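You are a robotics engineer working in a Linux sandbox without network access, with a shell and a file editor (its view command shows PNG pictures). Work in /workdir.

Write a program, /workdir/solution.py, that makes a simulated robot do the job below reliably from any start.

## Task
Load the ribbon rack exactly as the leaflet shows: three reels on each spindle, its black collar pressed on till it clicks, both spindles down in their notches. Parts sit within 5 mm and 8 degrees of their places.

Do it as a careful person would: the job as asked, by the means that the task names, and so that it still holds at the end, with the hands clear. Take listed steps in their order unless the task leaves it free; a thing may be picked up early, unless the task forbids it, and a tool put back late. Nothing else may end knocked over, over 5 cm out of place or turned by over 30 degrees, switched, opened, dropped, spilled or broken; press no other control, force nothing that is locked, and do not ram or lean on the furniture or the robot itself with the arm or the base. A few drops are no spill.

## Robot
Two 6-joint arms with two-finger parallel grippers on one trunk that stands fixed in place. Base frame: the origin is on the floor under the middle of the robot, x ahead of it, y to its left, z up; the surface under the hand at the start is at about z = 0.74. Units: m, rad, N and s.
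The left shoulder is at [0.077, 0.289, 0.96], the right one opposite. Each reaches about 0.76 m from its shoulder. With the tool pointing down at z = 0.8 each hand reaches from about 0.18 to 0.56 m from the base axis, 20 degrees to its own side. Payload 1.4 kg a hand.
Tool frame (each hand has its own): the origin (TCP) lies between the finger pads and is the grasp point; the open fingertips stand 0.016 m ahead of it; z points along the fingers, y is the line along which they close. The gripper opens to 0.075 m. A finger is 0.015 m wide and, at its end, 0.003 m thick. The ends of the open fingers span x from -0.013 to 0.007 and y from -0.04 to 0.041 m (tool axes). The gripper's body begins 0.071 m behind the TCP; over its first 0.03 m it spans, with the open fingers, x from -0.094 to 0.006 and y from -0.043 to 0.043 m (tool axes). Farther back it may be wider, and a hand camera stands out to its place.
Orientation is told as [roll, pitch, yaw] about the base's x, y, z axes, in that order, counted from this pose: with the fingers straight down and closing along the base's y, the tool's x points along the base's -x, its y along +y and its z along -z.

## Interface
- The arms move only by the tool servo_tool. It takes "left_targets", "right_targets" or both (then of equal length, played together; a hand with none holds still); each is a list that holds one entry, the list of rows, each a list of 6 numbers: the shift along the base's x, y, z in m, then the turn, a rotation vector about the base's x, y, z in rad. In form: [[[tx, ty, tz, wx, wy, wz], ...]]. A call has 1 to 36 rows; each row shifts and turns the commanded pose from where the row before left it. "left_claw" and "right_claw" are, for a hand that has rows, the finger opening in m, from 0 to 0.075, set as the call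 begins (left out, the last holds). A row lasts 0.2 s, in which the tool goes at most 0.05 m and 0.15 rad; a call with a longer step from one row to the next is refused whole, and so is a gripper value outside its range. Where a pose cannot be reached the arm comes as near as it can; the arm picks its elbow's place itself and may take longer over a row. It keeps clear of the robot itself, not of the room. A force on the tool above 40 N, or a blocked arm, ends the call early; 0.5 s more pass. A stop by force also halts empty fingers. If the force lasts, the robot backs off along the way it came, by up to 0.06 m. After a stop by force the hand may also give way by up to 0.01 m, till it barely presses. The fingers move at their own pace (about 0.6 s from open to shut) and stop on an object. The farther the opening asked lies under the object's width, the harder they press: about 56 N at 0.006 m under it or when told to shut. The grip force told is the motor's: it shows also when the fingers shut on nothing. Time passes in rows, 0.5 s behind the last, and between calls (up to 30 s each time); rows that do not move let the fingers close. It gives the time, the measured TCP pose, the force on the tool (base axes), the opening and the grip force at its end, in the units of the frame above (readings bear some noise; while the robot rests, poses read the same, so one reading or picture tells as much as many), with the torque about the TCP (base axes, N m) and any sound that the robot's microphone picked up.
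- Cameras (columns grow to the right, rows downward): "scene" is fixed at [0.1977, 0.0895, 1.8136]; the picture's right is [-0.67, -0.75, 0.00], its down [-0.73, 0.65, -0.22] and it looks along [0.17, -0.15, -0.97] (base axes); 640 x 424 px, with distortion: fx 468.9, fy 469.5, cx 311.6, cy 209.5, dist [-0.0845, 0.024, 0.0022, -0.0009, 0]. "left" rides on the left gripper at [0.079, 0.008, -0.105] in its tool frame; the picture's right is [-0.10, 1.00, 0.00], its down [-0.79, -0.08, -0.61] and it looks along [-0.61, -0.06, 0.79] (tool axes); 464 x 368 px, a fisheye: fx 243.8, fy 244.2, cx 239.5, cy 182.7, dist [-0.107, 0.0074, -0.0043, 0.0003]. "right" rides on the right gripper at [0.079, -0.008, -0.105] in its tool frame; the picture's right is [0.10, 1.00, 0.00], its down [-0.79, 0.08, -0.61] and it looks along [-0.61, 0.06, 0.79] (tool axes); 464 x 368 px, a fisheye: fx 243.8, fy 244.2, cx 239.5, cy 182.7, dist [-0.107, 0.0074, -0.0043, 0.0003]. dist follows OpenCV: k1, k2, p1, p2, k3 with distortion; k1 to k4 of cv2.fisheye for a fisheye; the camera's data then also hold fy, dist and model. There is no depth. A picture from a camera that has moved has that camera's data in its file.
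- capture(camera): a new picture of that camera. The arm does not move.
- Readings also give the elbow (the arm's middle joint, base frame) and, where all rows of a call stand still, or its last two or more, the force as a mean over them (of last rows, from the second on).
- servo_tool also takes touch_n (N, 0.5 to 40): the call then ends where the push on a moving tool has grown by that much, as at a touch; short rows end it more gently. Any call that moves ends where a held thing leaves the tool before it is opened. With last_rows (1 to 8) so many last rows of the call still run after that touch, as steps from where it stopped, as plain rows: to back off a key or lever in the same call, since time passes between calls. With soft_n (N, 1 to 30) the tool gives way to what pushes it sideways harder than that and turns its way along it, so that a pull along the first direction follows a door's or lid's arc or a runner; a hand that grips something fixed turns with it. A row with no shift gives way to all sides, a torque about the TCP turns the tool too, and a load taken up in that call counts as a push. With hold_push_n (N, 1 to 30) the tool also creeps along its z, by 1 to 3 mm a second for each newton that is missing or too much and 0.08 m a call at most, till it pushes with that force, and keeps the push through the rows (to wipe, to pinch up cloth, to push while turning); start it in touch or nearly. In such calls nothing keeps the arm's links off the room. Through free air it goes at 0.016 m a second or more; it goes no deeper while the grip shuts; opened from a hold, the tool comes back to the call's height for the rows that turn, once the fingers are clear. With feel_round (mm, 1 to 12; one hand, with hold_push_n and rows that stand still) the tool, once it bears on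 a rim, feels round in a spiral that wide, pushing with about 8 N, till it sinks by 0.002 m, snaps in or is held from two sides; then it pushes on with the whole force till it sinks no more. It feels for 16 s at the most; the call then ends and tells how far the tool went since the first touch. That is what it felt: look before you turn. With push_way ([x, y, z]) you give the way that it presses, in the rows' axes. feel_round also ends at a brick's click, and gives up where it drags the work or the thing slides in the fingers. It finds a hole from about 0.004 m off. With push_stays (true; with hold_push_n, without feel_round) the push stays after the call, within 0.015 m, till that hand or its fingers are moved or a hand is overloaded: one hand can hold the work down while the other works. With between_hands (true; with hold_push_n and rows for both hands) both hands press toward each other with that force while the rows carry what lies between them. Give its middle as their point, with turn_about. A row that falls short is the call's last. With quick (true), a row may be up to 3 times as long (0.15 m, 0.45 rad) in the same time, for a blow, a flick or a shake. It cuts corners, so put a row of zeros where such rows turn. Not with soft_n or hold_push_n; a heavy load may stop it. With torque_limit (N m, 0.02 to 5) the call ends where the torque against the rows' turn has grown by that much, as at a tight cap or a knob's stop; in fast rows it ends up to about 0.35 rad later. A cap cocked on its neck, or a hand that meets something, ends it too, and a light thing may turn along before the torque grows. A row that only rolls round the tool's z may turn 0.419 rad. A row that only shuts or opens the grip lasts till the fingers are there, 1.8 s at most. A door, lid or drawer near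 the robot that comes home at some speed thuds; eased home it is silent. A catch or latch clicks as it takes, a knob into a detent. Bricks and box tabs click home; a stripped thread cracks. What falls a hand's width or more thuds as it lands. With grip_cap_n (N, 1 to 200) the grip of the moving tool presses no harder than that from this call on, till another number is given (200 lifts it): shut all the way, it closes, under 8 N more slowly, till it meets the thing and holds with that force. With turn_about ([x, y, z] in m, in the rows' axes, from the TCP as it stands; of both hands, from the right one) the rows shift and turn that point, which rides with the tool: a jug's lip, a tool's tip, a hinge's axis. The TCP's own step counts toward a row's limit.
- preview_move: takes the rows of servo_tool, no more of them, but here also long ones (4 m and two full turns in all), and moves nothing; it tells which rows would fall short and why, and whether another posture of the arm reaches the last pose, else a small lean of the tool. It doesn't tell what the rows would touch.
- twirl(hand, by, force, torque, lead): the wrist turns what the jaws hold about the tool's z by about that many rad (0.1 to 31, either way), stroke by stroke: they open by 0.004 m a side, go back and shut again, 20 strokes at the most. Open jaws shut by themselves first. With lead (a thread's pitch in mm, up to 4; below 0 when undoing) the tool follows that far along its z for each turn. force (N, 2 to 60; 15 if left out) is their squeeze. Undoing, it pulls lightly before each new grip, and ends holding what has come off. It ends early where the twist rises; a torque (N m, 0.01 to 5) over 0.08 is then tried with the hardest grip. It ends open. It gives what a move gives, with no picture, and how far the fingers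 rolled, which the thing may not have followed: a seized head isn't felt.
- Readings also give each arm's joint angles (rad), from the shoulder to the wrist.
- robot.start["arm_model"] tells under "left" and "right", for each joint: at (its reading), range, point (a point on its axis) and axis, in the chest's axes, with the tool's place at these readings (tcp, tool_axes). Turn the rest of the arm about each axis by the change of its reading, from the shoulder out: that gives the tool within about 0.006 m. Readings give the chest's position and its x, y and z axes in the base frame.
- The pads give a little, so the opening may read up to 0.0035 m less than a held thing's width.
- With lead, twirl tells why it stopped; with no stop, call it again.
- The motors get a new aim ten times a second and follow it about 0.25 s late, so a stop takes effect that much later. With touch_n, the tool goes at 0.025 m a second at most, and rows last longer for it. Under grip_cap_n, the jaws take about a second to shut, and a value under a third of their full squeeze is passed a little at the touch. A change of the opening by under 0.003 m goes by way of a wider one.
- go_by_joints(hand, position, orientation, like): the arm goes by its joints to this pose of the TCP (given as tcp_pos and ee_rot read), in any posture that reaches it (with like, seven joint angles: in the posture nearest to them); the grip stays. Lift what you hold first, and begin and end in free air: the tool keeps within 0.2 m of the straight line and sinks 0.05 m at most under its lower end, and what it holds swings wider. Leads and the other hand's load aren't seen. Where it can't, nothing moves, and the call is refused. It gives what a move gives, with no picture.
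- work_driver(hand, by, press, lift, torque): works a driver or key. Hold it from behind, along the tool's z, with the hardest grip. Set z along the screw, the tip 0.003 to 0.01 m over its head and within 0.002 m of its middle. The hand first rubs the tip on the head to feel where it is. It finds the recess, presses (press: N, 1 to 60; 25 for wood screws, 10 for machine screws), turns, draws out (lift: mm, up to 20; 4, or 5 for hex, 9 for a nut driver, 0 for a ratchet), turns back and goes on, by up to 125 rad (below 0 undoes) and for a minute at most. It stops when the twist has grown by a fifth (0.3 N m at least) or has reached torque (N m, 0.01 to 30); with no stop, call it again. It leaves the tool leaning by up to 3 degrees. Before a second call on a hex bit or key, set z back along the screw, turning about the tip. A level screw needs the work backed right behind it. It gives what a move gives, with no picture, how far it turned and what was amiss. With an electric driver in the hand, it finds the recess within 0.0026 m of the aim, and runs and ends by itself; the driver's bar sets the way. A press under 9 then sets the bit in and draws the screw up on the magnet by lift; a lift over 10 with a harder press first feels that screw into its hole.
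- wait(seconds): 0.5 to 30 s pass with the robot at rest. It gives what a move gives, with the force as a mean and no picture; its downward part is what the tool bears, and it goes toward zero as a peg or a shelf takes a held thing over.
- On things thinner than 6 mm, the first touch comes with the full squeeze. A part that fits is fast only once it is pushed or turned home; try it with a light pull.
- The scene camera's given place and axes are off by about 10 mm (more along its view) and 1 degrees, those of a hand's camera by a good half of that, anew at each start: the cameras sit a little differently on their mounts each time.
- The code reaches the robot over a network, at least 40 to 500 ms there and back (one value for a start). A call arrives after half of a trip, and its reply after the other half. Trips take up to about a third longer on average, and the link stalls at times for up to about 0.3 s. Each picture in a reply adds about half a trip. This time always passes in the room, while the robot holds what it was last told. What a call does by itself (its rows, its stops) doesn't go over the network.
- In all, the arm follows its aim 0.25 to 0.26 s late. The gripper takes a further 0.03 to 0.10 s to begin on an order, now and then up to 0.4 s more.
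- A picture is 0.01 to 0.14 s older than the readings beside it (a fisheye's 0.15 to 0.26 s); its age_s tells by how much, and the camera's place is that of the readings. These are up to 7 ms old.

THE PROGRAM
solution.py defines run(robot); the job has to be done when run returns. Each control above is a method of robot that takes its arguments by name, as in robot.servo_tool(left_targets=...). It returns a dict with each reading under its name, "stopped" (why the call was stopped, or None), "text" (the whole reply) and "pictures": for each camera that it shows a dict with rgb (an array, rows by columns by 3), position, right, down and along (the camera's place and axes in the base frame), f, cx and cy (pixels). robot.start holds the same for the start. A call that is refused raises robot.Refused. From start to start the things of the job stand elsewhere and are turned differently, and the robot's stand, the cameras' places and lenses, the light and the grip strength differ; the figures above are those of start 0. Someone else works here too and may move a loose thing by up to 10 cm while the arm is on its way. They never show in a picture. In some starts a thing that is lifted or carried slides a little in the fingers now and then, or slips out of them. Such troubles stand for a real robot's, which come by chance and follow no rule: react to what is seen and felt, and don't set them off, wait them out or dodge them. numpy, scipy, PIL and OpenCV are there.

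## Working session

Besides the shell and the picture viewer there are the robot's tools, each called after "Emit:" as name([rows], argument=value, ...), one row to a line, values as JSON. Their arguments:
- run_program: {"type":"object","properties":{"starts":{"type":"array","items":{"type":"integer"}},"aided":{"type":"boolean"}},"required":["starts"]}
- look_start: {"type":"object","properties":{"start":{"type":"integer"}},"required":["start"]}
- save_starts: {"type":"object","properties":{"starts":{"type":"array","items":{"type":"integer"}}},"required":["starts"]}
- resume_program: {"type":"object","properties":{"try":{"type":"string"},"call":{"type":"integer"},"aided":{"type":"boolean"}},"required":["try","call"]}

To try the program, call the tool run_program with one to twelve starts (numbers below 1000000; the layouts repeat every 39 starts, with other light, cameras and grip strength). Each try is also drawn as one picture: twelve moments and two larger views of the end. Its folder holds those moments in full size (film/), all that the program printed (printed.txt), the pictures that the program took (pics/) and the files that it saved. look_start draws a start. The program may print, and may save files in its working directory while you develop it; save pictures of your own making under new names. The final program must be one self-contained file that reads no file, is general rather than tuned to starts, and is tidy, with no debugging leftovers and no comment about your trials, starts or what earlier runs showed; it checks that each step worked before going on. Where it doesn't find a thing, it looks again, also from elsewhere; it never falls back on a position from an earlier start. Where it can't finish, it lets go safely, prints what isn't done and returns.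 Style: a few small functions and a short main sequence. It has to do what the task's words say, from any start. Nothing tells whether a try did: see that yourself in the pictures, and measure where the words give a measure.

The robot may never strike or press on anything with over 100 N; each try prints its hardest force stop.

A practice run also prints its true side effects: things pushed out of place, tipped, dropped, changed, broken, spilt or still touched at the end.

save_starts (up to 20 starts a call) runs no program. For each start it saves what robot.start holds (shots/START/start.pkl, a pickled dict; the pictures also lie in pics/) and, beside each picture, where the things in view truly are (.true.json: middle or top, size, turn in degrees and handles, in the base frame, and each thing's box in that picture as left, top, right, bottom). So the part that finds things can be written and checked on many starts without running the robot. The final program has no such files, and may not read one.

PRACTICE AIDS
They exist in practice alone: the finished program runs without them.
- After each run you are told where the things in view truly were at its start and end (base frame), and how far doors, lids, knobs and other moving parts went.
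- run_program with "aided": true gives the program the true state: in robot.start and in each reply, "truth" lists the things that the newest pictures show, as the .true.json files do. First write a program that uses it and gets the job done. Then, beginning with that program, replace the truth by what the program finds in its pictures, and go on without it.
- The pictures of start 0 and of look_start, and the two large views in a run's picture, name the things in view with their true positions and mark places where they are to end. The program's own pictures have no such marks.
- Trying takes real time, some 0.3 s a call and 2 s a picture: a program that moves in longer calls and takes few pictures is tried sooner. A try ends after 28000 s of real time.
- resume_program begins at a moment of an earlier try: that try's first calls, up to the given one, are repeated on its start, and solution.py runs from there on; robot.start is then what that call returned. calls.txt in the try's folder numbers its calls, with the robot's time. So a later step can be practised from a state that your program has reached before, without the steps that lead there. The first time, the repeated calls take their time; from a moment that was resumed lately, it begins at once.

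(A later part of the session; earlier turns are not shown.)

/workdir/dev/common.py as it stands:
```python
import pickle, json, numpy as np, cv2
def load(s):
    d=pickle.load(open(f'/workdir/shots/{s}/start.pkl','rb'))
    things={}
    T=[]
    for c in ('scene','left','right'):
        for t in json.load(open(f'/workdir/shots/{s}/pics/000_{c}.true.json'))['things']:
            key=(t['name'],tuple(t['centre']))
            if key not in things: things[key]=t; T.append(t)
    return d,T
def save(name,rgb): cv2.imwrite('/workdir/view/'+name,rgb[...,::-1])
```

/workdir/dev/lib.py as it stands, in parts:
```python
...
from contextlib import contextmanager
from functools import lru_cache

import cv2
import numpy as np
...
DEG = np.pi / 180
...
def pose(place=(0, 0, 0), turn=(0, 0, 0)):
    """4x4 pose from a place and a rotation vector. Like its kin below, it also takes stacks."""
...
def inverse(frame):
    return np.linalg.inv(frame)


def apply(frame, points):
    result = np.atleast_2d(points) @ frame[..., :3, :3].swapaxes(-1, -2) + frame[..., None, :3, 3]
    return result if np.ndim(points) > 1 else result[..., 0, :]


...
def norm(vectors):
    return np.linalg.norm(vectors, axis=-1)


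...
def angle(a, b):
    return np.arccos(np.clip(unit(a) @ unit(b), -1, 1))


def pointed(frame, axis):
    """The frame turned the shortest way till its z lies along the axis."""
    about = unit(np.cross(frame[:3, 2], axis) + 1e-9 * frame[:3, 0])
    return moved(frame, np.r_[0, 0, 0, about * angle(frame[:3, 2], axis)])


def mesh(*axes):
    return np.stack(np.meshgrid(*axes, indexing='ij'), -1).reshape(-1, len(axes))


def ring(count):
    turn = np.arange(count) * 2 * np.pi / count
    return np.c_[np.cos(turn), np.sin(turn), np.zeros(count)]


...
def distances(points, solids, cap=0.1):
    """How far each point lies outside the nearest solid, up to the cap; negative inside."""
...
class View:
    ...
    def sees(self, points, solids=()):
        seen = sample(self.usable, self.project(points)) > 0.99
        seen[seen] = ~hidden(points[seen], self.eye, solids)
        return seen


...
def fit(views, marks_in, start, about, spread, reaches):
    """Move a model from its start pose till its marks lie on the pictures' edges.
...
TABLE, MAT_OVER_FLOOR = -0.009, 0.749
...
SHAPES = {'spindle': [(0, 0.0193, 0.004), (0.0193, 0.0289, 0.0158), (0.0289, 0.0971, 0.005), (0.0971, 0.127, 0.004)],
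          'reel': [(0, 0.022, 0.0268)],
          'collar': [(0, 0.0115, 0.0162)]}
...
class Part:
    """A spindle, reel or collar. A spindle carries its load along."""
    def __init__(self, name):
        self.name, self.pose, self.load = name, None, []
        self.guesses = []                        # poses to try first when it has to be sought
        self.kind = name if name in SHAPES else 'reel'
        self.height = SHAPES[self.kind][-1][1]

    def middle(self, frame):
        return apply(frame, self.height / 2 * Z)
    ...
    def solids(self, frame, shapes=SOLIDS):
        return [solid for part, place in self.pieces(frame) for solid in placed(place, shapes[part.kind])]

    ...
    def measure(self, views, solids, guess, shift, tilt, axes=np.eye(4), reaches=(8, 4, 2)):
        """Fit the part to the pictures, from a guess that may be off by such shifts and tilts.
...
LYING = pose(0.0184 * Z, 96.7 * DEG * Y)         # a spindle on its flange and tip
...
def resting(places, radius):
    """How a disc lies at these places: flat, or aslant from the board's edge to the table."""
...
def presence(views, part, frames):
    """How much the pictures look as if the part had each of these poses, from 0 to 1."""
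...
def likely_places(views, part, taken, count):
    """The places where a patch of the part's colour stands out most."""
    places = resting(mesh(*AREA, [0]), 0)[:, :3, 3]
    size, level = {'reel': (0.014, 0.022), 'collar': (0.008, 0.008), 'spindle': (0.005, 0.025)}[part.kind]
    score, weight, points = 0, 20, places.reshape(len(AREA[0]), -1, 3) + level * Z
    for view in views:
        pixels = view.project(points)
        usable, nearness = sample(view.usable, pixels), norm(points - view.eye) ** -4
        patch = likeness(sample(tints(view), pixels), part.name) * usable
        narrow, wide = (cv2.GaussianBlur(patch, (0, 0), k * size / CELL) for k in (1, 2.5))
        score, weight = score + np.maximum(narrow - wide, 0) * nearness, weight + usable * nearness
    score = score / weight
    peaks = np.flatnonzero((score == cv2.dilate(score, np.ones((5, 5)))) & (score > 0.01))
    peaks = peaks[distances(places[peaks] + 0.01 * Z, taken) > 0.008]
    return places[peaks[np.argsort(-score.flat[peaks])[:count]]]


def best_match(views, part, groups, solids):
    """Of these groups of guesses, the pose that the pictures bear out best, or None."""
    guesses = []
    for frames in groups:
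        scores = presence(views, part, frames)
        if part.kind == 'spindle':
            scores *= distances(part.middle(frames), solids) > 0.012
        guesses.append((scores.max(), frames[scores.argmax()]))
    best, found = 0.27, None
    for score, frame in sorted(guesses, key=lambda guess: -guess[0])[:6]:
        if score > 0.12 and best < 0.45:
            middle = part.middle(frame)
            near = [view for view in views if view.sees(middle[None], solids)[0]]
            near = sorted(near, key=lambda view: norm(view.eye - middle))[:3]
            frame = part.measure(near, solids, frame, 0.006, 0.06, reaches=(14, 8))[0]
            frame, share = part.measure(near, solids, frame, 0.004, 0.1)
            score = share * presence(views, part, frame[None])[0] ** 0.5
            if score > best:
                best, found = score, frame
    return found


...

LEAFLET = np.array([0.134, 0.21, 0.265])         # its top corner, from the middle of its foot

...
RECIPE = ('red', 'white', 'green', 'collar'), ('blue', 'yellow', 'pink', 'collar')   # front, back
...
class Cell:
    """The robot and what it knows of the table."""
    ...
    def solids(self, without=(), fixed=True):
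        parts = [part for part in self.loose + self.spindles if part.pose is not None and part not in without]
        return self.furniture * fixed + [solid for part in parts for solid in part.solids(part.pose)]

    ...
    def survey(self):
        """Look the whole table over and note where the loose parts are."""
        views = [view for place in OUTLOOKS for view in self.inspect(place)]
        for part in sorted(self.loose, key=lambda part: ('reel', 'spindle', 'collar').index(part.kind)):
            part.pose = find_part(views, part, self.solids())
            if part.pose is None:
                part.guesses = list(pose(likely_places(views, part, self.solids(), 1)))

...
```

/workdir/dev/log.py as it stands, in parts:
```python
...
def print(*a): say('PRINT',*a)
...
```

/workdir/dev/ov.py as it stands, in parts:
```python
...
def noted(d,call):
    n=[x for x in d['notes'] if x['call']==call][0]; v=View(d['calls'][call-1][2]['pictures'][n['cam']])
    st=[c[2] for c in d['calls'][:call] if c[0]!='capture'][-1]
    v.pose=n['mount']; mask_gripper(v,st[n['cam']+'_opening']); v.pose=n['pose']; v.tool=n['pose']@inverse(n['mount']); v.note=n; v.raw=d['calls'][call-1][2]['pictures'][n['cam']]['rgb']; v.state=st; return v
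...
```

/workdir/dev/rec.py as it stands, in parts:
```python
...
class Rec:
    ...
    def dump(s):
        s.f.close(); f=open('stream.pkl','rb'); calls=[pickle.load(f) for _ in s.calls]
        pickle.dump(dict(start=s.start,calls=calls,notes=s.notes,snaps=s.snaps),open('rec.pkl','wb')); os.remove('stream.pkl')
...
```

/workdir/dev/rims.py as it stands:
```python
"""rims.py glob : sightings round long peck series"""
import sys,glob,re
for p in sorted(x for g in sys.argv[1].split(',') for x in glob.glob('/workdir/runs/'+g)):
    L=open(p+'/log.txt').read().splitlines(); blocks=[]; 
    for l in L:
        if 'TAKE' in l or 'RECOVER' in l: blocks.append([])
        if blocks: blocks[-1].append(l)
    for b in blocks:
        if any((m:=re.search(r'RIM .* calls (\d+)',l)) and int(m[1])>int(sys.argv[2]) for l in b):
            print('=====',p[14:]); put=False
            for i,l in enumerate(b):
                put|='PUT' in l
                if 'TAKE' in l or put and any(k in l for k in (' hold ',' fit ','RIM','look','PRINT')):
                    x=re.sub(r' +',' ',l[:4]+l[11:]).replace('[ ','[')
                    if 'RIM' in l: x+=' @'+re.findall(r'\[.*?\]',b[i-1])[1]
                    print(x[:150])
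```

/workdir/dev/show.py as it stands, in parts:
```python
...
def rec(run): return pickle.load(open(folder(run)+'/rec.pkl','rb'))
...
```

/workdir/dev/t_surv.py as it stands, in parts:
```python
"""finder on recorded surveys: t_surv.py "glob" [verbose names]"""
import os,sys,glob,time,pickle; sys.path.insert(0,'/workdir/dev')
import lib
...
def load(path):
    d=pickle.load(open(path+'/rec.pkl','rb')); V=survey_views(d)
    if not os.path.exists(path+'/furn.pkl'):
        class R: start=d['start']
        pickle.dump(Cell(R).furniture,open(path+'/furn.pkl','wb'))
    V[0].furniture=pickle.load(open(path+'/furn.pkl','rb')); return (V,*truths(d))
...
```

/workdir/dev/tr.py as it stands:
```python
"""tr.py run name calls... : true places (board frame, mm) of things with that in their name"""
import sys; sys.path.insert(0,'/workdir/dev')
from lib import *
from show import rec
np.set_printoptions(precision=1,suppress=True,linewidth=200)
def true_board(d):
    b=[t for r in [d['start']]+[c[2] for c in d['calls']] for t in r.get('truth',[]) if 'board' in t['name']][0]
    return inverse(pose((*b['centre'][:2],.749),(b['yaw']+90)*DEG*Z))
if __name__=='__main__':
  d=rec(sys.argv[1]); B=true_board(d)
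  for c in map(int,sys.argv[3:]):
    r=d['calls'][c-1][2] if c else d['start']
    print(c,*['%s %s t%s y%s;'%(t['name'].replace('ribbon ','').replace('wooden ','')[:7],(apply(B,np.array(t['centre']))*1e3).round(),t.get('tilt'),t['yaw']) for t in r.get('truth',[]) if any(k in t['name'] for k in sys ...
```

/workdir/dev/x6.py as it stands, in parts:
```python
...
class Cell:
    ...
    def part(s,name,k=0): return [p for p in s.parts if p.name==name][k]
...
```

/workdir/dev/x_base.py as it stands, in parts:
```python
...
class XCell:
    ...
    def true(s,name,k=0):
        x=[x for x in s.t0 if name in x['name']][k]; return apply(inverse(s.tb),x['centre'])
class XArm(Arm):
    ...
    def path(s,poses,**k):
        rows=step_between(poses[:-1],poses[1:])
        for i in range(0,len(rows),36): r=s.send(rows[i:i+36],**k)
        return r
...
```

```bash
cd /workdir; cat dev/t_plan.py dev/t_surv.py; cat > /tmp/a.py <<'E'
import sys; sys.path.insert(0,'/workdir/dev')
from lib import *
import pickle,json,glob
np.set_printoptions(precision=0,suppress=True,linewidth=200)
for s in range(39):
    T={}
    for f in glob.glob(f'shots/{s}/**/*.true.json',recursive=True):
        j=json.load(open(f)); j=j if isinstance(j,list) else j.get('things',j)
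        for t in j: T[(t['name'],tuple(t['centre']))]=t
    T=list(T.values()); b=[t for t in T if 'board' in t['name']][0]; B=inverse(pose((*b['centre'][:2],.749),(b['yaw']+90)*DEG*Z))
    P=[t for t in T if any(k in t['name'] for k in('reel','collar','spindle'))]
    print(s,len(P),b['centre'][:2],b['yaw']+90,*['%s%s t%s'%(t['name'].replace('wooden ','').replace('black ','')[:3],apply(B,np.array(t['centre']))*1e3,t['tilt']) for t in P if t['tilt']>1 or min(abs(apply(B,np.array(t['centre']))[2]-h-l) for l in(0,-.009) for h in (.011,.0057,.0635))>.0012])
E
python3 /tmp/a.py | sed 's/\. */ /g; s/\[ */[/g'
```

```text
import sys,pickle,os,time; sys.path.insert(0,'/workdir/dev')
import lib
from lib import *
from common import load
np.set_printoptions(precision=0,suppress=True,linewidth=200)
def truth_cell(s,robot=None):
    r=pickle.load(open('/workdir/shots/%d/views.pkl'%s,'rb')); d,T=load(s)
    c=Cell.__new__(Cell); c.robot=robot; c.state=d; c.clicks=0; c.board=r['tb']
    ped=hull(mesh((-0.2, min(0.172, c.board[0, 3] - 0.2)), (-0.46, 0.46), (0.8, 0.865)))
    c.furniture=RACK+placed(inverse(c.board),[ped])+leaflet_solid(find_leaflet(list(r['views'].values())),.006)
    c.loose=[]; c.spindles=[]; c.busy=None
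    for name,ctr,tilt,yaw in r['parts']:
        if name in('rack','board','leaflet'): continue
        p=Part(name)
        if name=='spindle' and tilt>45:
            V=list(r['views'].values()); turns=pose(turn=np.arange(0,360,3)[:,None]*DEG*Z)@LYING@pose(-p.height/2*Z); turns[:,:3,3]=ctr-turns[:,:3,2]*p.height/2
            p.pose=turns[presence(V,p,turns).argmax()]
        else: p.pose=resting(ctr,0 if name=='spindle' else SHAPES[p.kind][0][2])
        c.loose.append(p)
    c.arms=[Arm(c,'left'),Arm(c,'right')]
    return c
def desc(m):
    return '%s:%s%.1f/%.0f'%(m.part.name[:3],m.arm.name[0],m.cost,np.arctan2(-m.grip[2,0],-m.grip[2,2])/DEG) if m.arm else 'inf'
if __name__=='__main__':
  for s in eval(sys.argv[1]):
    if not os.path.exists('/workdir/shots/%d/views.pkl'%s): continue
    c=truth_cell(s); t=time.time(); out=[]
    for k,names in enumerate(RECIPE):
        sc=[socket_cost(c,S,NOTCHES[k]) for S in SOCKETS]; S=SOCKETS[int(np.argmin(sc))]; out.append('[%.1f %.1f]'%tuple(sc))
        for i in range(4):
            m=clearing_move(c,S)
            if not m: break
            out.append('<'+desc(m)+'>'); m.part.pose=m.berth.rest
        def go(p,b):
            for i in range(4):
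                try: m=next_move(c,p,b)
                except Setback: out.append('**FAIL '+p.name); p.pose=b.rest; return
                final=m.part is p and m.berth is b
                out.append(desc(m) if final else '('+desc(m)+')'); m.part.pose=m.berth.rest
                if final: return
        def choose(n): return min([p for p in c.loose if p.name==n],key=lambda p:norm(p.pose[:3,3]-S))
        sp=choose('spindle'); go(sp,socket_berth(S)); c.loose.remove(sp); c.spindles.append(sp)
        for i,n in enumerate(names):
            p=choose(n); go(p,spindle_berth(S,sp,p)); c.loose.remove(p); sp.load.append(p)
        go(sp,notch_berth(NOTCHES[k])); out.append('|')
    print(s,' '.join(out),'%.0fs'%(time.time()-t),flush=True)
"""finder on recorded surveys: t_surv.py "glob" [verbose names]"""
import os,sys,glob,time,pickle; sys.path.insert(0,'/workdir/dev')
import lib
from ov import *
np.set_printoptions(precision=0,suppress=True,linewidth=200)
def truths(d,upto=20):
    T={}
    for r in [d['start']]+[c[2] for c in d['calls'][:upto]]:
        for t in r.get('truth',[]): T.setdefault((t['name'],tuple(np.round(t['centre'],2))),t)
    T=list(T.values()); b=[t for t in T if 'board' in t['name']][0]
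    B=pose((*b['centre'][:2],.749),(b['yaw']+90)*DEG*Z); out=[]
    for t in T:
        n=t['name'].split(); n='spindle' if 'spindle' in n else 'collar' if 'collar' in n else n[0] if 'reel' in n else None
        if n: out.append((n,apply(inverse(B),np.array(t['centre'])),t['tilt']))
    return B,out
def survey_views(d):
    V=[]
    for n in d['notes']:
        if n['call']>0 and len(V)<8 and d['calls'][n['call']-1][0]=='capture' and n['pose'][2,3]>.2 and n['call']<21: V.append(noted(d,n['call']))
    return V
def load(path):
    d=pickle.load(open(path+'/rec.pkl','rb')); V=survey_views(d)
    if not os.path.exists(path+'/furn.pkl'):
        class R: start=d['start']
        pickle.dump(Cell(R).furniture,open(path+'/furn.pkl','wb'))
    V[0].furniture=pickle.load(open(path+'/furn.pkl','rb')); return (V,*truths(d))
if __name__=='__main__':
  verbose=sys.argv[2].split(',') if len(sys.argv)>2 else []
  for path in sorted(p for g in sys.argv[1].split(',') for p in glob.glob('/workdir/runs/'+g)):
    V,B,T=load(path); c=object.__new__(Cell); c.furniture=V[0].furniture; c.spindles=[]
    c.loose=[Part(name) for names in RECIPE for name in ('spindle',*names)]; t=time.time(); it=iter(V); c.inspect=lambda p:[v for v in [next(it,None)] if v]
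    log=[]; old=Part.measure
    def m(s,views,solids,guess,*a,**k):
        r=old(s,views,solids,guess,*a,**k); k or log.append((s,len(views),presence(V,s,r[0][None])[0],r)); return r
    Part.measure=m; c.survey(); Part.measure=old; t=time.time()-t; out=[]
    err=lambda p,f:min([1e3*norm(p.middle(f)-x) for n,x,_ in T if n==p.name]+[999])
    for p in c.loose:
        e=None if p.pose is None else err(p,p.pose)
        if e is None or e>5: out.append('%s %s'%(p.name,e and round(e)))
        if e is None or e>5 or p.name in verbose: out.append('\n      ['+' | '.join('v%d p%.2f s%.2f e%.0f'%(n,sc,r[1],err(p,r[0])) for s,n,sc,r in log if s is p)+'] '+str([(x*1e3,tl) for n,x,tl in T if n==p.name])+'\n')
    good=[(sc,r[1],s.name) for s,n,sc,r in log if s.pose is not None and r[0] is s.pose]; bad=[(sc**.5*r[1],sc,r[1],s.name) for s,n,sc,r in log if err(s,r[0])>12]
    print(path[-11:],len(V),'%.1fs'%t,'weakest p %.2f %.2f %s'%min(good),'s %.2f %.2f %s'%min(good,key=lambda g:g[1]),'| best false %.2f p%.2f s%.2f %s'%max(bad+[(0,0,0,'')]),*out,flush=True)
0 10 [0 44, -0 065] 0 0 pin[160 -274 9 ] t15
1 10 [0 34, -0 065] 0 0 col[156 266 4 ] t27
2 10 [0 44, 0 085] 0 0
3 10 [0 34, -0 015] 0 0 whi[-89 344 10 ] t19
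4 10 [0 39, 0 035] 0 0
5 10 [0 39, 0 035] 0 0 spi[246 -259 2 ] t97
6 10 [0 34, -0 065] 0 0 red[159 -165 9 ] t16 col[154 -86 5 ] t35
7 10 [0 44, -0 015] 0 0 yel[-76 345 10 ] t19
8 10 [0 34, 0 035] 0 0
9 10 [0 44, -0 015] 0 0
10 10 [0 39, 0 035] 0 0 whi[51 365 7 ] t10 col[-154 -20 4 ] t31
11 10 [0 34, 0 035] 0 0 whi[-61 363 7 ] t11 blu[158 -277 9 ] t16
12 10 [0 39, 0 035] 0 0
13 10 [0 39, -0 065] 0 0 yel[156 13 10 ] t17 pin[29 -346 10 ] t18
14 10 [0 34, 0 085] 0 0 red[175 -259 7 ] t10 col[-156 -208 4 ] t27
15 10 [0 34, 0 035] 0 0
16 10 [0 44, -0 065] 0 0
17 10 [0 39, 0 085] 0 0 col[163 -302 2 ] t19
18 10 [0 499, 0 053] 45 0 pin[67 -349 9 ] t16
19 10 [0 39, -0 015] 0 0 col[155 -115 4 ] t30Traceback (most recent call last):
  File "/tmp/a.py", line 10, in <module>
    T=list(T.values()); b=[t for t in T if 'board' in t['name']][0]; B=inverse(pose((*b['centre'][:2],.749),(b['yaw']+90)*DEG*Z))
                          ~~~~~~~~~~~~~~~~~~~~~~~~~~~~~~~~~~~~~~^^^
IndexError: list index out of range
```

```bash
cd /workdir; cp -r src bak/src_4
cat > /tmp/p.py <<'E'
s=open('src/06_find.py').read()
a=s.index("def best_match"); b=s.index("LEAFLET = ")
new='''def locate(views, part, guess, solids, shift=0.005):
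    """Fit a part that no hand holds, rather to a pose in which it rests than to any other.

    Gives the pose and the share of its edges that fit.
    """
    level = (shift, shift, 0.0006), (0.01, 0.01, 0.1)
    frame, share = part.measure(views, solids, guess, *level)
    fits = [(share, frame, share)]
    if frame[2, 3] < 0.012 and frame[2, 2] > 0.7:
        rests = resting(frame[:3, 3] + np.vstack([np.zeros(3), 0.003 * ring(4)]), part.footing)
        kinds = 2 * (rests[:, 2, 2] < 0.999) + (rests[:, 2, 3] <= TABLE)
        for rest in rests[np.unique(kinds, return_index=True)[1]]:
            rest = pose(rest[:3, 3] - frame[:3, 3]) @ pointed(frame, rest[:3, 2])
            rest, share = part.measure(views, solids, rest, *level)
            fits.append((share + 0.04, rest, share))
    frame, share = part.measure(views, solids, max(fits, key=itemgetter(0))[1], 0.004, 0.1)
    return max(fits + [(share - 0.12, frame, share)], key=itemgetter(0))[1:]


def best_match(views, part, groups, solids):
    """Of these groups of guesses, the pose that the pictures bear out best, or None."""
    def has_room(frames):
        return distances(part.middle(frames), solids) > min(0.012, 0.4 * part.height) or part in solids

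    guesses = []
    for frames in groups:
        scores = presence(views, part, frames)
        guesses.append((scores.max(), frames[scores.argmax()]))
    best, found = 0.27, None
    for score, frame in sorted(guesses, key=itemgetter(0), reverse=True)[:6]:
        if score > 0.12 and best < 0.45:
            middle = part.middle(frame)
            near = [view for view in views if view.sees(middle[None], solids)[0]]
            near = sorted(near, key=lambda view: norm(view.eye - middle))[:3]
            frame = part.measure(near, solids, frame, (0.006, 0.006, 0.002), 0.04, reaches=(14, 8))[0]
            frame, share = locate(near, part, frame, solids)
            score = share * presence(views, part, frame[None])[0] ** 0.5
            if score > best:
                best, found = score, frame
    return found


def find_part(views, part, solids):
    """Look for a loose part in the pictures, apart from the solids. Gives its pose or None."""
    spindle = part.kind == 'spindle'
    places = likely_places(views, part, solids, 12 if spindle else 8)
    nearby = mesh(*[np.linspace(-1, 1, 11) * (0.025 if part.kind == 'reel' else 0.015)] * 2, [0])
    upright = resting(places[:, None] + nearby, part.footing)
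    found = best_match(views, part, upright, solids)
    if found is None and spindle:
        turns = pose(turn=np.arange(0, 360, 5)[:, None, None] * DEG * Z)
        lying = turns @ pose(mesh(np.arange(-0.12, 0, 0.012), [-0.005, 0, 0.005], [0])) @ LYING
        found = best_match(views, part, resting(places, 0)[:, None] @ lying.reshape(-1, 4, 4), solids)
    return found


'''
new=new.replace('''    def has_room(frames):
        return distances(part.middle(frames), solids) > min(0.012, 0.4 * part.height) or part in solids

''','''    def has_room(frames):
        beside = part.middle(frames)[..., None, :] + 0.5 * part.footing * apply(frames * [1, 1, 1, 0], ring(3))
        return distances(beside, solids).min(-1) > (0.004 if part.footing else 0.012)

''').replace("scores = presence(views, part, frames)\n","scores = presence(views, part, frames) * has_room(frames)\n").replace("if score > best:","if score > best and has_room(frame):")
s=s[:a]+new+s[b:]
s=s.replace("taken) > 0.008]","taken) > 0]")
open('src/06_find.py','w').write(s)
s=open('src/05_parts.py').read()
s=s.replace("        self.height = SHAPES[self.kind][-1][1]\n","        self.height = SHAPES[self.kind][-1][1]\n        self.footing = 0 if name == 'spindle' else SHAPES[self.kind][0][2]   # the radius that it lies on\n")
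open('src/05_parts.py','w').write(s)
s=open('src/01_geometry.py').read()
s=s.replace("from functools import lru_cache\n","from functools import lru_cache\nfrom operator import itemgetter\n")
open('src/01_geometry.py','w').write(s)
E
python3 /tmp/p.py; python3 dev/build.py
cat > dev/t_surv.py <<'E'
"""finder on recorded surveys: t_surv.py "glob" [verbose names]"""
import os,sys,glob,time,pickle; sys.path.insert(0,'/workdir/dev')
import lib
from ov import *
np.set_printoptions(precision=0,suppress=True,linewidth=200)
def truths(d,upto=18):
    T={}
    for r in [d['start']]+[c[2] for c in d['calls'][:upto]]:
        for t in r.get('truth',[]): T.setdefault((t['name'],tuple(np.round(t['centre'],2))),t)
    T=list(T.values()); b=[t for t in T if 'board' in t['name']][0]
    B=pose((*b['centre'][:2],.749),(b['yaw']+90)*DEG*Z); out=[]
    for t in T:
        n=t['name'].split(); n='spindle' if 'spindle' in n else 'collar' if 'collar' in n else n[0] if 'reel' in n else None
        if n: out.append((n,apply(inverse(B),np.array(t['centre'])),t['tilt']))
    return B,out
def survey_views(d):
    V=[]
    for n in d['notes']:
        if n['call']>0 and len(V)<8 and d['calls'][n['call']-1][0]=='capture' and n['pose'][2,3]>.2 and n['call']<21: V.append(noted(d,n['call']))
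    return V
def load(path):
    if not os.path.exists(path+'/surv.pkl'):
        d=pickle.load(open(path+'/rec.pkl','rb')); d=dict(d,calls=d['calls'][:21],snaps={},notes=[n for n in d['notes'] if n['call']<21])
        class R: start=d['start']
        d['furniture']=Cell(R).furniture; pickle.dump(d,open(path+'/surv.pkl','wb'))
    d=pickle.load(open(path+'/surv.pkl','rb')); V=survey_views(d); V[0].furniture=d['furniture']; return (V,*truths(d))
if __name__=='__main__':
  verbose=sys.argv[2].split(',') if len(sys.argv)>2 else []
  for path in sorted(p for g in sys.argv[1].split(',') for p in glob.glob('/workdir/runs/'+g)):
    V,B,T=load(path); c=object.__new__(Cell); c.furniture=V[0].furniture; c.spindles=[]
    c.loose=[Part(name) for names in RECIPE for name in ('spindle',*names)]; t=time.time(); it=iter(V); c.inspect=lambda p:[v for v in [next(it,None)] if v]
    log=[]; old=lib.locate
    def m(views,s,guess,*a,**k):
        r=old(views,s,guess,*a,**k); log.append((s,len(views),presence(V,s,r[0][None])[0],r)); return r
    lib.locate=m; c.survey(); lib.locate=old; t=time.time()-t; out=[]
    err=lambda p,f:min([1e3*norm(p.middle(f)-x) for n,x,_ in T if n==p.name]+[999])
    terr=lambda p:min([(norm(p.middle(p.pose)-x),abs(angle(p.pose[:3,2],Z)/DEG-tl)) for n,x,tl in T if n==p.name]+[(9,0)])[1]
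    for p in c.loose:
        e=None if p.pose is None else err(p,p.pose); bad=e is None or e>4 or terr(p)>6
        if bad: out.append('%s %s'%(p.name,e and '%.0fmm %.0fdeg'%(e,terr(p))))
        if e is None or e>6 or p.name in verbose: out.append('\n      ['+' | '.join('v%d p%.2f s%.2f e%.0f'%(n,sc,r[1],err(p,r[0])) for s,n,sc,r in log if s is p)+'] '+str([(x*1e3,tl) for n,x,tl in T if n==p.name])+'\n')
    good=[(sc**.5*r[1],sc,r[1],s.name) for s,n,sc,r in log if s.pose is not None and r[0] is s.pose]; bad=[(sc**.5*r[1],sc,r[1],s.name) for s,n,sc,r in log if err(s,r[0])>12]
    print(path[-2:],len(V),'%.0fs'%t,'weakest %.2f p%.2f s%.2f %s'%min(good),'| false %.2f p%.2f s%.2f %s'%max(bad+[(0,0,0,'')]),*out,flush=True)
E
export OMP_NUM_THREADS=1; (python3 dev/t_surv.py "016*,017_start4*,017_start5[0-5]" > /tmp/s1.txt 2>&1 &) ; python3 dev/t_surv.py "017_start5[6-9],018*" > /tmp/s2.txt 2>&1; sleep 20; cat /tmp/s1.txt /tmp/s2.txt | sed 's/array//g; s/\. */./g' | grep -v '^ *$'
```

```text
41 8 8s weakest 0.61 p0.59 s0.79 spindle | false 0.00 p0.00 s0.00 
42 8 8s weakest 0.47 p0.45 s0.70 spindle | false 0.00 p0.00 s0.00 
43 8 7s weakest 0.54 p0.51 s0.76 spindle | false 0.00 p0.00 s0.00 
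44 8 19s weakest 0.37 p0.40 s0.58 spindle | false 0.20 p0.31 s0.35 spindle
45 8 8s weakest 0.50 p0.54 s0.68 collar | false 0.00 p0.00 s0.00 
46 8 8s weakest 0.53 p0.62 s0.67 spindle | false 0.00 p0.00 s0.00  spindle 6mm 1deg 
      [v2 p0.62 s0.67 e6] [(([-119.,   59.,   64.]), 0), (([-156., -276.,   55.]), 0)]
47 8 8s weakest 0.54 p0.42 s0.84 collar | false 0.00 p0.00 s0.00 
48 8 9s weakest 0.55 p0.41 s0.86 red | false 0.00 p0.00 s0.00 
49 8 8s weakest 0.47 p0.46 s0.69 spindle | false 0.00 p0.00 s0.00 
50 8 10s weakest 0.61 p0.76 s0.69 white | false 0.12 p0.22 s0.25 collar collar None 
      [v1 p0.21 s0.21 e300 | v1 p0.21 s0.21 e300 | v1 p0.23 s0.18 e288 | v1 p0.14 s0.26 e253 | v2 p0.22 s0.12 e246 | v2 p0.22 s0.25 e249] [(([-110.,   44.,    6.]), 0), (([  49., -377.,   -3.]), 0)]
51 8 11s weakest 0.48 p0.50 s0.68 spindle | false 0.00 p0.00 s0.00 
52 8 9s weakest 0.57 p0.58 s0.75 spindle | false 0.00 p0.00 s0.00 
53 8 8s weakest 0.49 p0.44 s0.73 red | false 0.00 p0.00 s0.00 
54 8 8s weakest 0.41 p0.32 s0.73 pink | false 0.00 p0.00 s0.00 
55 8 8s weakest 0.33 p0.31 s0.59 red | false 0.00 p0.00 s0.00 
56 8 9s weakest 0.56 p0.44 s0.84 spindle | false 0.00 p0.00 s0.00 
57 8 8s weakest 0.30 p0.32 s0.53 pink | false 0.00 p0.00 s0.00  pink 8mm 8deg 
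      [v3 p0.32 s0.53 e8 | v3 p0.26 s0.52 e9] [(([  67., -349.,    9.]), 16)]
58 8 11s weakest 0.40 p0.51 s0.57 spindle | false 0.27 p0.45 s0.41 spindle
59 8 9s weakest 0.46 p0.44 s0.69 red | false 0.00 p0.00 s0.00 
60 8 8s weakest 0.58 p0.47 s0.85 green | false 0.00 p0.00 s0.00 
61 8 8s weakest 0.43 p0.40 s0.67 yellow | false 0.00 p0.00 s0.00 
62 8 8s weakest 0.64 p0.65 s0.79 spindle | false 0.00 p0.00 s0.00 
63 8 8s weakest 0.52 p0.49 s0.74 spindle | false 0.00 p0.00 s0.00 
64 8 11s weakest 0.42 p0.23 s0.88 red | false 0.14 p0.28 s0.27 collar collar None 
      [v2 p0.28 s0.20 e523 | v2 p0.29 s0.20 e515 | v1 p0.28 s0.27 e206 | v2 p0.27 s0.21 e510 | v2 p0.25 s0.17 e497 | v2 p0.25 s0.18 e421] [(([-53., 187.,   6.]), 0), (([161.,  38.,   2.]), 21)]
65 8 8s weakest 0.53 p0.46 s0.78 spindle | false 0.00 p0.00 s0.00 
66 8 11s weakest 0.36 p0.29 s0.66 yellow | false 0.23 p0.30 s0.41 red red None 
      [v3 p0.30 s0.41 e18] [(([-109., -331.,   11.]), 0)]
 blue None 
      [v3 p0.49 s0.29 e18 | v3 p0.49 s0.29 e18] [(([  20., -307.,   11.]), 0)]
 pink None 
      [v3 p0.30 s0.44 e7] [(([ 173., -348.,    7.]), 11)]
67 8 9s weakest 0.45 p0.41 s0.70 red | false 0.00 p0.00 s0.00 
68 8 11s weakest 0.43 p0.42 s0.67 spindle | false 0.35 p0.47 s0.50 spindle
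69 8 8s weakest 0.39 p0.31 s0.71 pink | false 0.00 p0.00 s0.00 
70 8 8s weakest 0.62 p0.57 s0.82 spindle | false 0.00 p0.00 s0.00 
```

```bash
cd /workdir; grep " look " runs/018_start66/log.txt | head -16 | cut -c1-120; grep -h " look " runs/018_start*/log.txt | grep -c .; grep  " look " runs/01[678]_start*/log.txt | awk '{ for(i=1;i<=NF;i++) if ($i ~ /^[0-9]+\/[0-9]+$/) {split($i,a,"/"); r=a[1]/a[2]} ; if (r<0.46 || $0 ~ /FAIL/) print }' | cut -c6-130 | head -40
```

```text
   0     0s   look l  513/780 [23.1 10.6  0.3  1.9 -2.1 -2.9]
   0     0s   look r  FAIL 121/593 [0. 0. 0. 0. 0. 0.]
   3     6s   look l  538/863 [ 1.8 -1.5 -0.6 -0.1 -0.1 -0.2]
   5     9s   look l  525/778 [ 0.3 -4.4 -2.4 -0.6  0.4  0. ]
   7    12s   look l  664/986 [ 0.8  1.1  0.5  0.4 -0.2  0. ]
   9    15s   look l  536/900 [ 1.2  1.7 -1.1  0.3 -0.4  0.2]
  12    21s   look r  FAIL 106/845 [0. 0. 0. 0. 0. 0.]
  14    24s   look r  305/689 [ 3.4  2.7  3.5  0.7 -3.2 -0.2]
  16    27s   look r  627/955 [ 8.7 -2.9 -2.7 -0.   0.2 -0.2]
  18    30s   look r  FAIL 152/907 [0. 0. 0. 0. 0. 0.]
  20    40s   look r  326/678 [ 5.7  0.4 -7.5  1.  -0.5  0.5]
  22    43s   look r  FAIL 70/352 [0. 0. 0. 0. 0. 0.]
  24    45s   look r  FAIL 95/676 [0. 0. 0. 0. 0. 0.]
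  26    48s   look r  323/604 [-1.9  0.9  9.5 -2.1 -0.5 -1.1]
  28    51s   look r  652/925 [-0.5  0.1  2.6  0.8 -0.3  0.6]
  30    53s   look r  FAIL 110/749 [0. 0. 0. 0. 0. 0.]
532
018_start62/log.txt:  19    40s   look r  FAIL 331/1124 776/1123 [-20.8   3.   -0.4   0.4   0.5   0.2]
018_start62/log.txt:  86   143s   look r  FAIL 229/924 704/1009 [ 9.5  2.4  6.7  1.2 -2.3 -0. ]
018_start66/log.txt:   0     0s   look r  FAIL 121/593 [0. 0. 0. 0. 0. 0.]
018_start66/log.txt:  12    21s   look r  FAIL 106/845 [0. 0. 0. 0. 0. 0.]
018_start66/log.txt:  14    24s   look r  305/689 [ 3.4  2.7  3.5  0.7 -3.2 -0.2]
018_start66/log.txt:  18    30s   look r  FAIL 152/907 [0. 0. 0. 0. 0. 0.]
018_start66/log.txt:  22    43s   look r  FAIL 70/352 [0. 0. 0. 0. 0. 0.]
018_start66/log.txt:  24    45s   look r  FAIL 95/676 [0. 0. 0. 0. 0. 0.]
018_start66/log.txt:  30    53s   look r  FAIL 110/749 [0. 0. 0. 0. 0. 0.]
018_start66/log.txt:  50    90s   look r  FAIL 55/508 FAIL 23/488 [0. 0. 0. 0. 0. 0.]
018_start66/log.txt:  53    95s   look r  FAIL 170/547 FAIL 128/534 [0. 0. 0. 0. 0. 0.]
018_start66/log.txt: 213   304s   look r  435/1045 [-0.3 -0.8  0.3 -0.2  0.1 -0.2]
018_start67/log.txt: 239   392s   look r  293/671 [ 1.7 -1.8 -1.8 -0.9  0.1  0.2]
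018_start67/log.txt: 535  1071s   look r  FAIL 113/397 [0. 0. 0. 0. 0. 0.]
018_start67/log.txt: 569  1214s   look r  FAIL 122/445 [0. 0. 0. 0. 0. 0.]
018_start67/log.txt: 584  1276s   look l  77/214 [  0.2 -25.   -3.1  -7.6  -0.9  -4.4]
018_start67/log.txt: 620  1424s   look l  FAIL 87/477 [0. 0. 0. 0. 0. 0.]
```

```bash
cd /workdir; ls; ls src dev; wc -l src/*
```

```text
bak
dev
pics
runs
shots
solution.py
src
start0
view
dev:
__pycache__
armerr.py
build.py
cam.py
common.py
crop.py
dims.py
dry.py
edge.py
fake.py
fing.py
fit0.py
fit1.py
grip.pkl
harness.py
ik.py
kin.py
lib.py
log.py
map.py
maxset.txt
meas.py
mont.py
ov.py
plot.py
poses004.pkl
poses004b.pkl
rackfit.py
rec.py
rims.py
show.py
startviews.py
sum.py
t_arm.py
t_col.py
t_find.py
t_fit.py
t_hand.py
t_lag.py
t_lag2.py
t_lag3.py
t_leaf.py
t_mount.py
t_mount2.py
t_plan.py
t_play.py
t_pres.py
t_self.py
t_stiff.py
t_surv.py
t_why.py
tr.py
tracer.py
x1.py
x2.py
x3.py
x4.py
x5.py
x6.py
x_base.py
x_prev.py
x_survey.py

src:
01_geometry.py
02_view.py
03_board.py
04_gripper.py
05_parts.py
06_find.py
07_arm.py
08_cell.py
09_plan.py
10_skills.py
  125 src/01_geometry.py
  148 src/02_view.py
  128 src/03_board.py
   66 src/04_gripper.py
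   95 src/05_parts.py
  139 src/06_find.py
  225 src/07_arm.py
  101 src/08_cell.py
  199 src/09_plan.py
  242 src/10_skills.py
 1468 total
```

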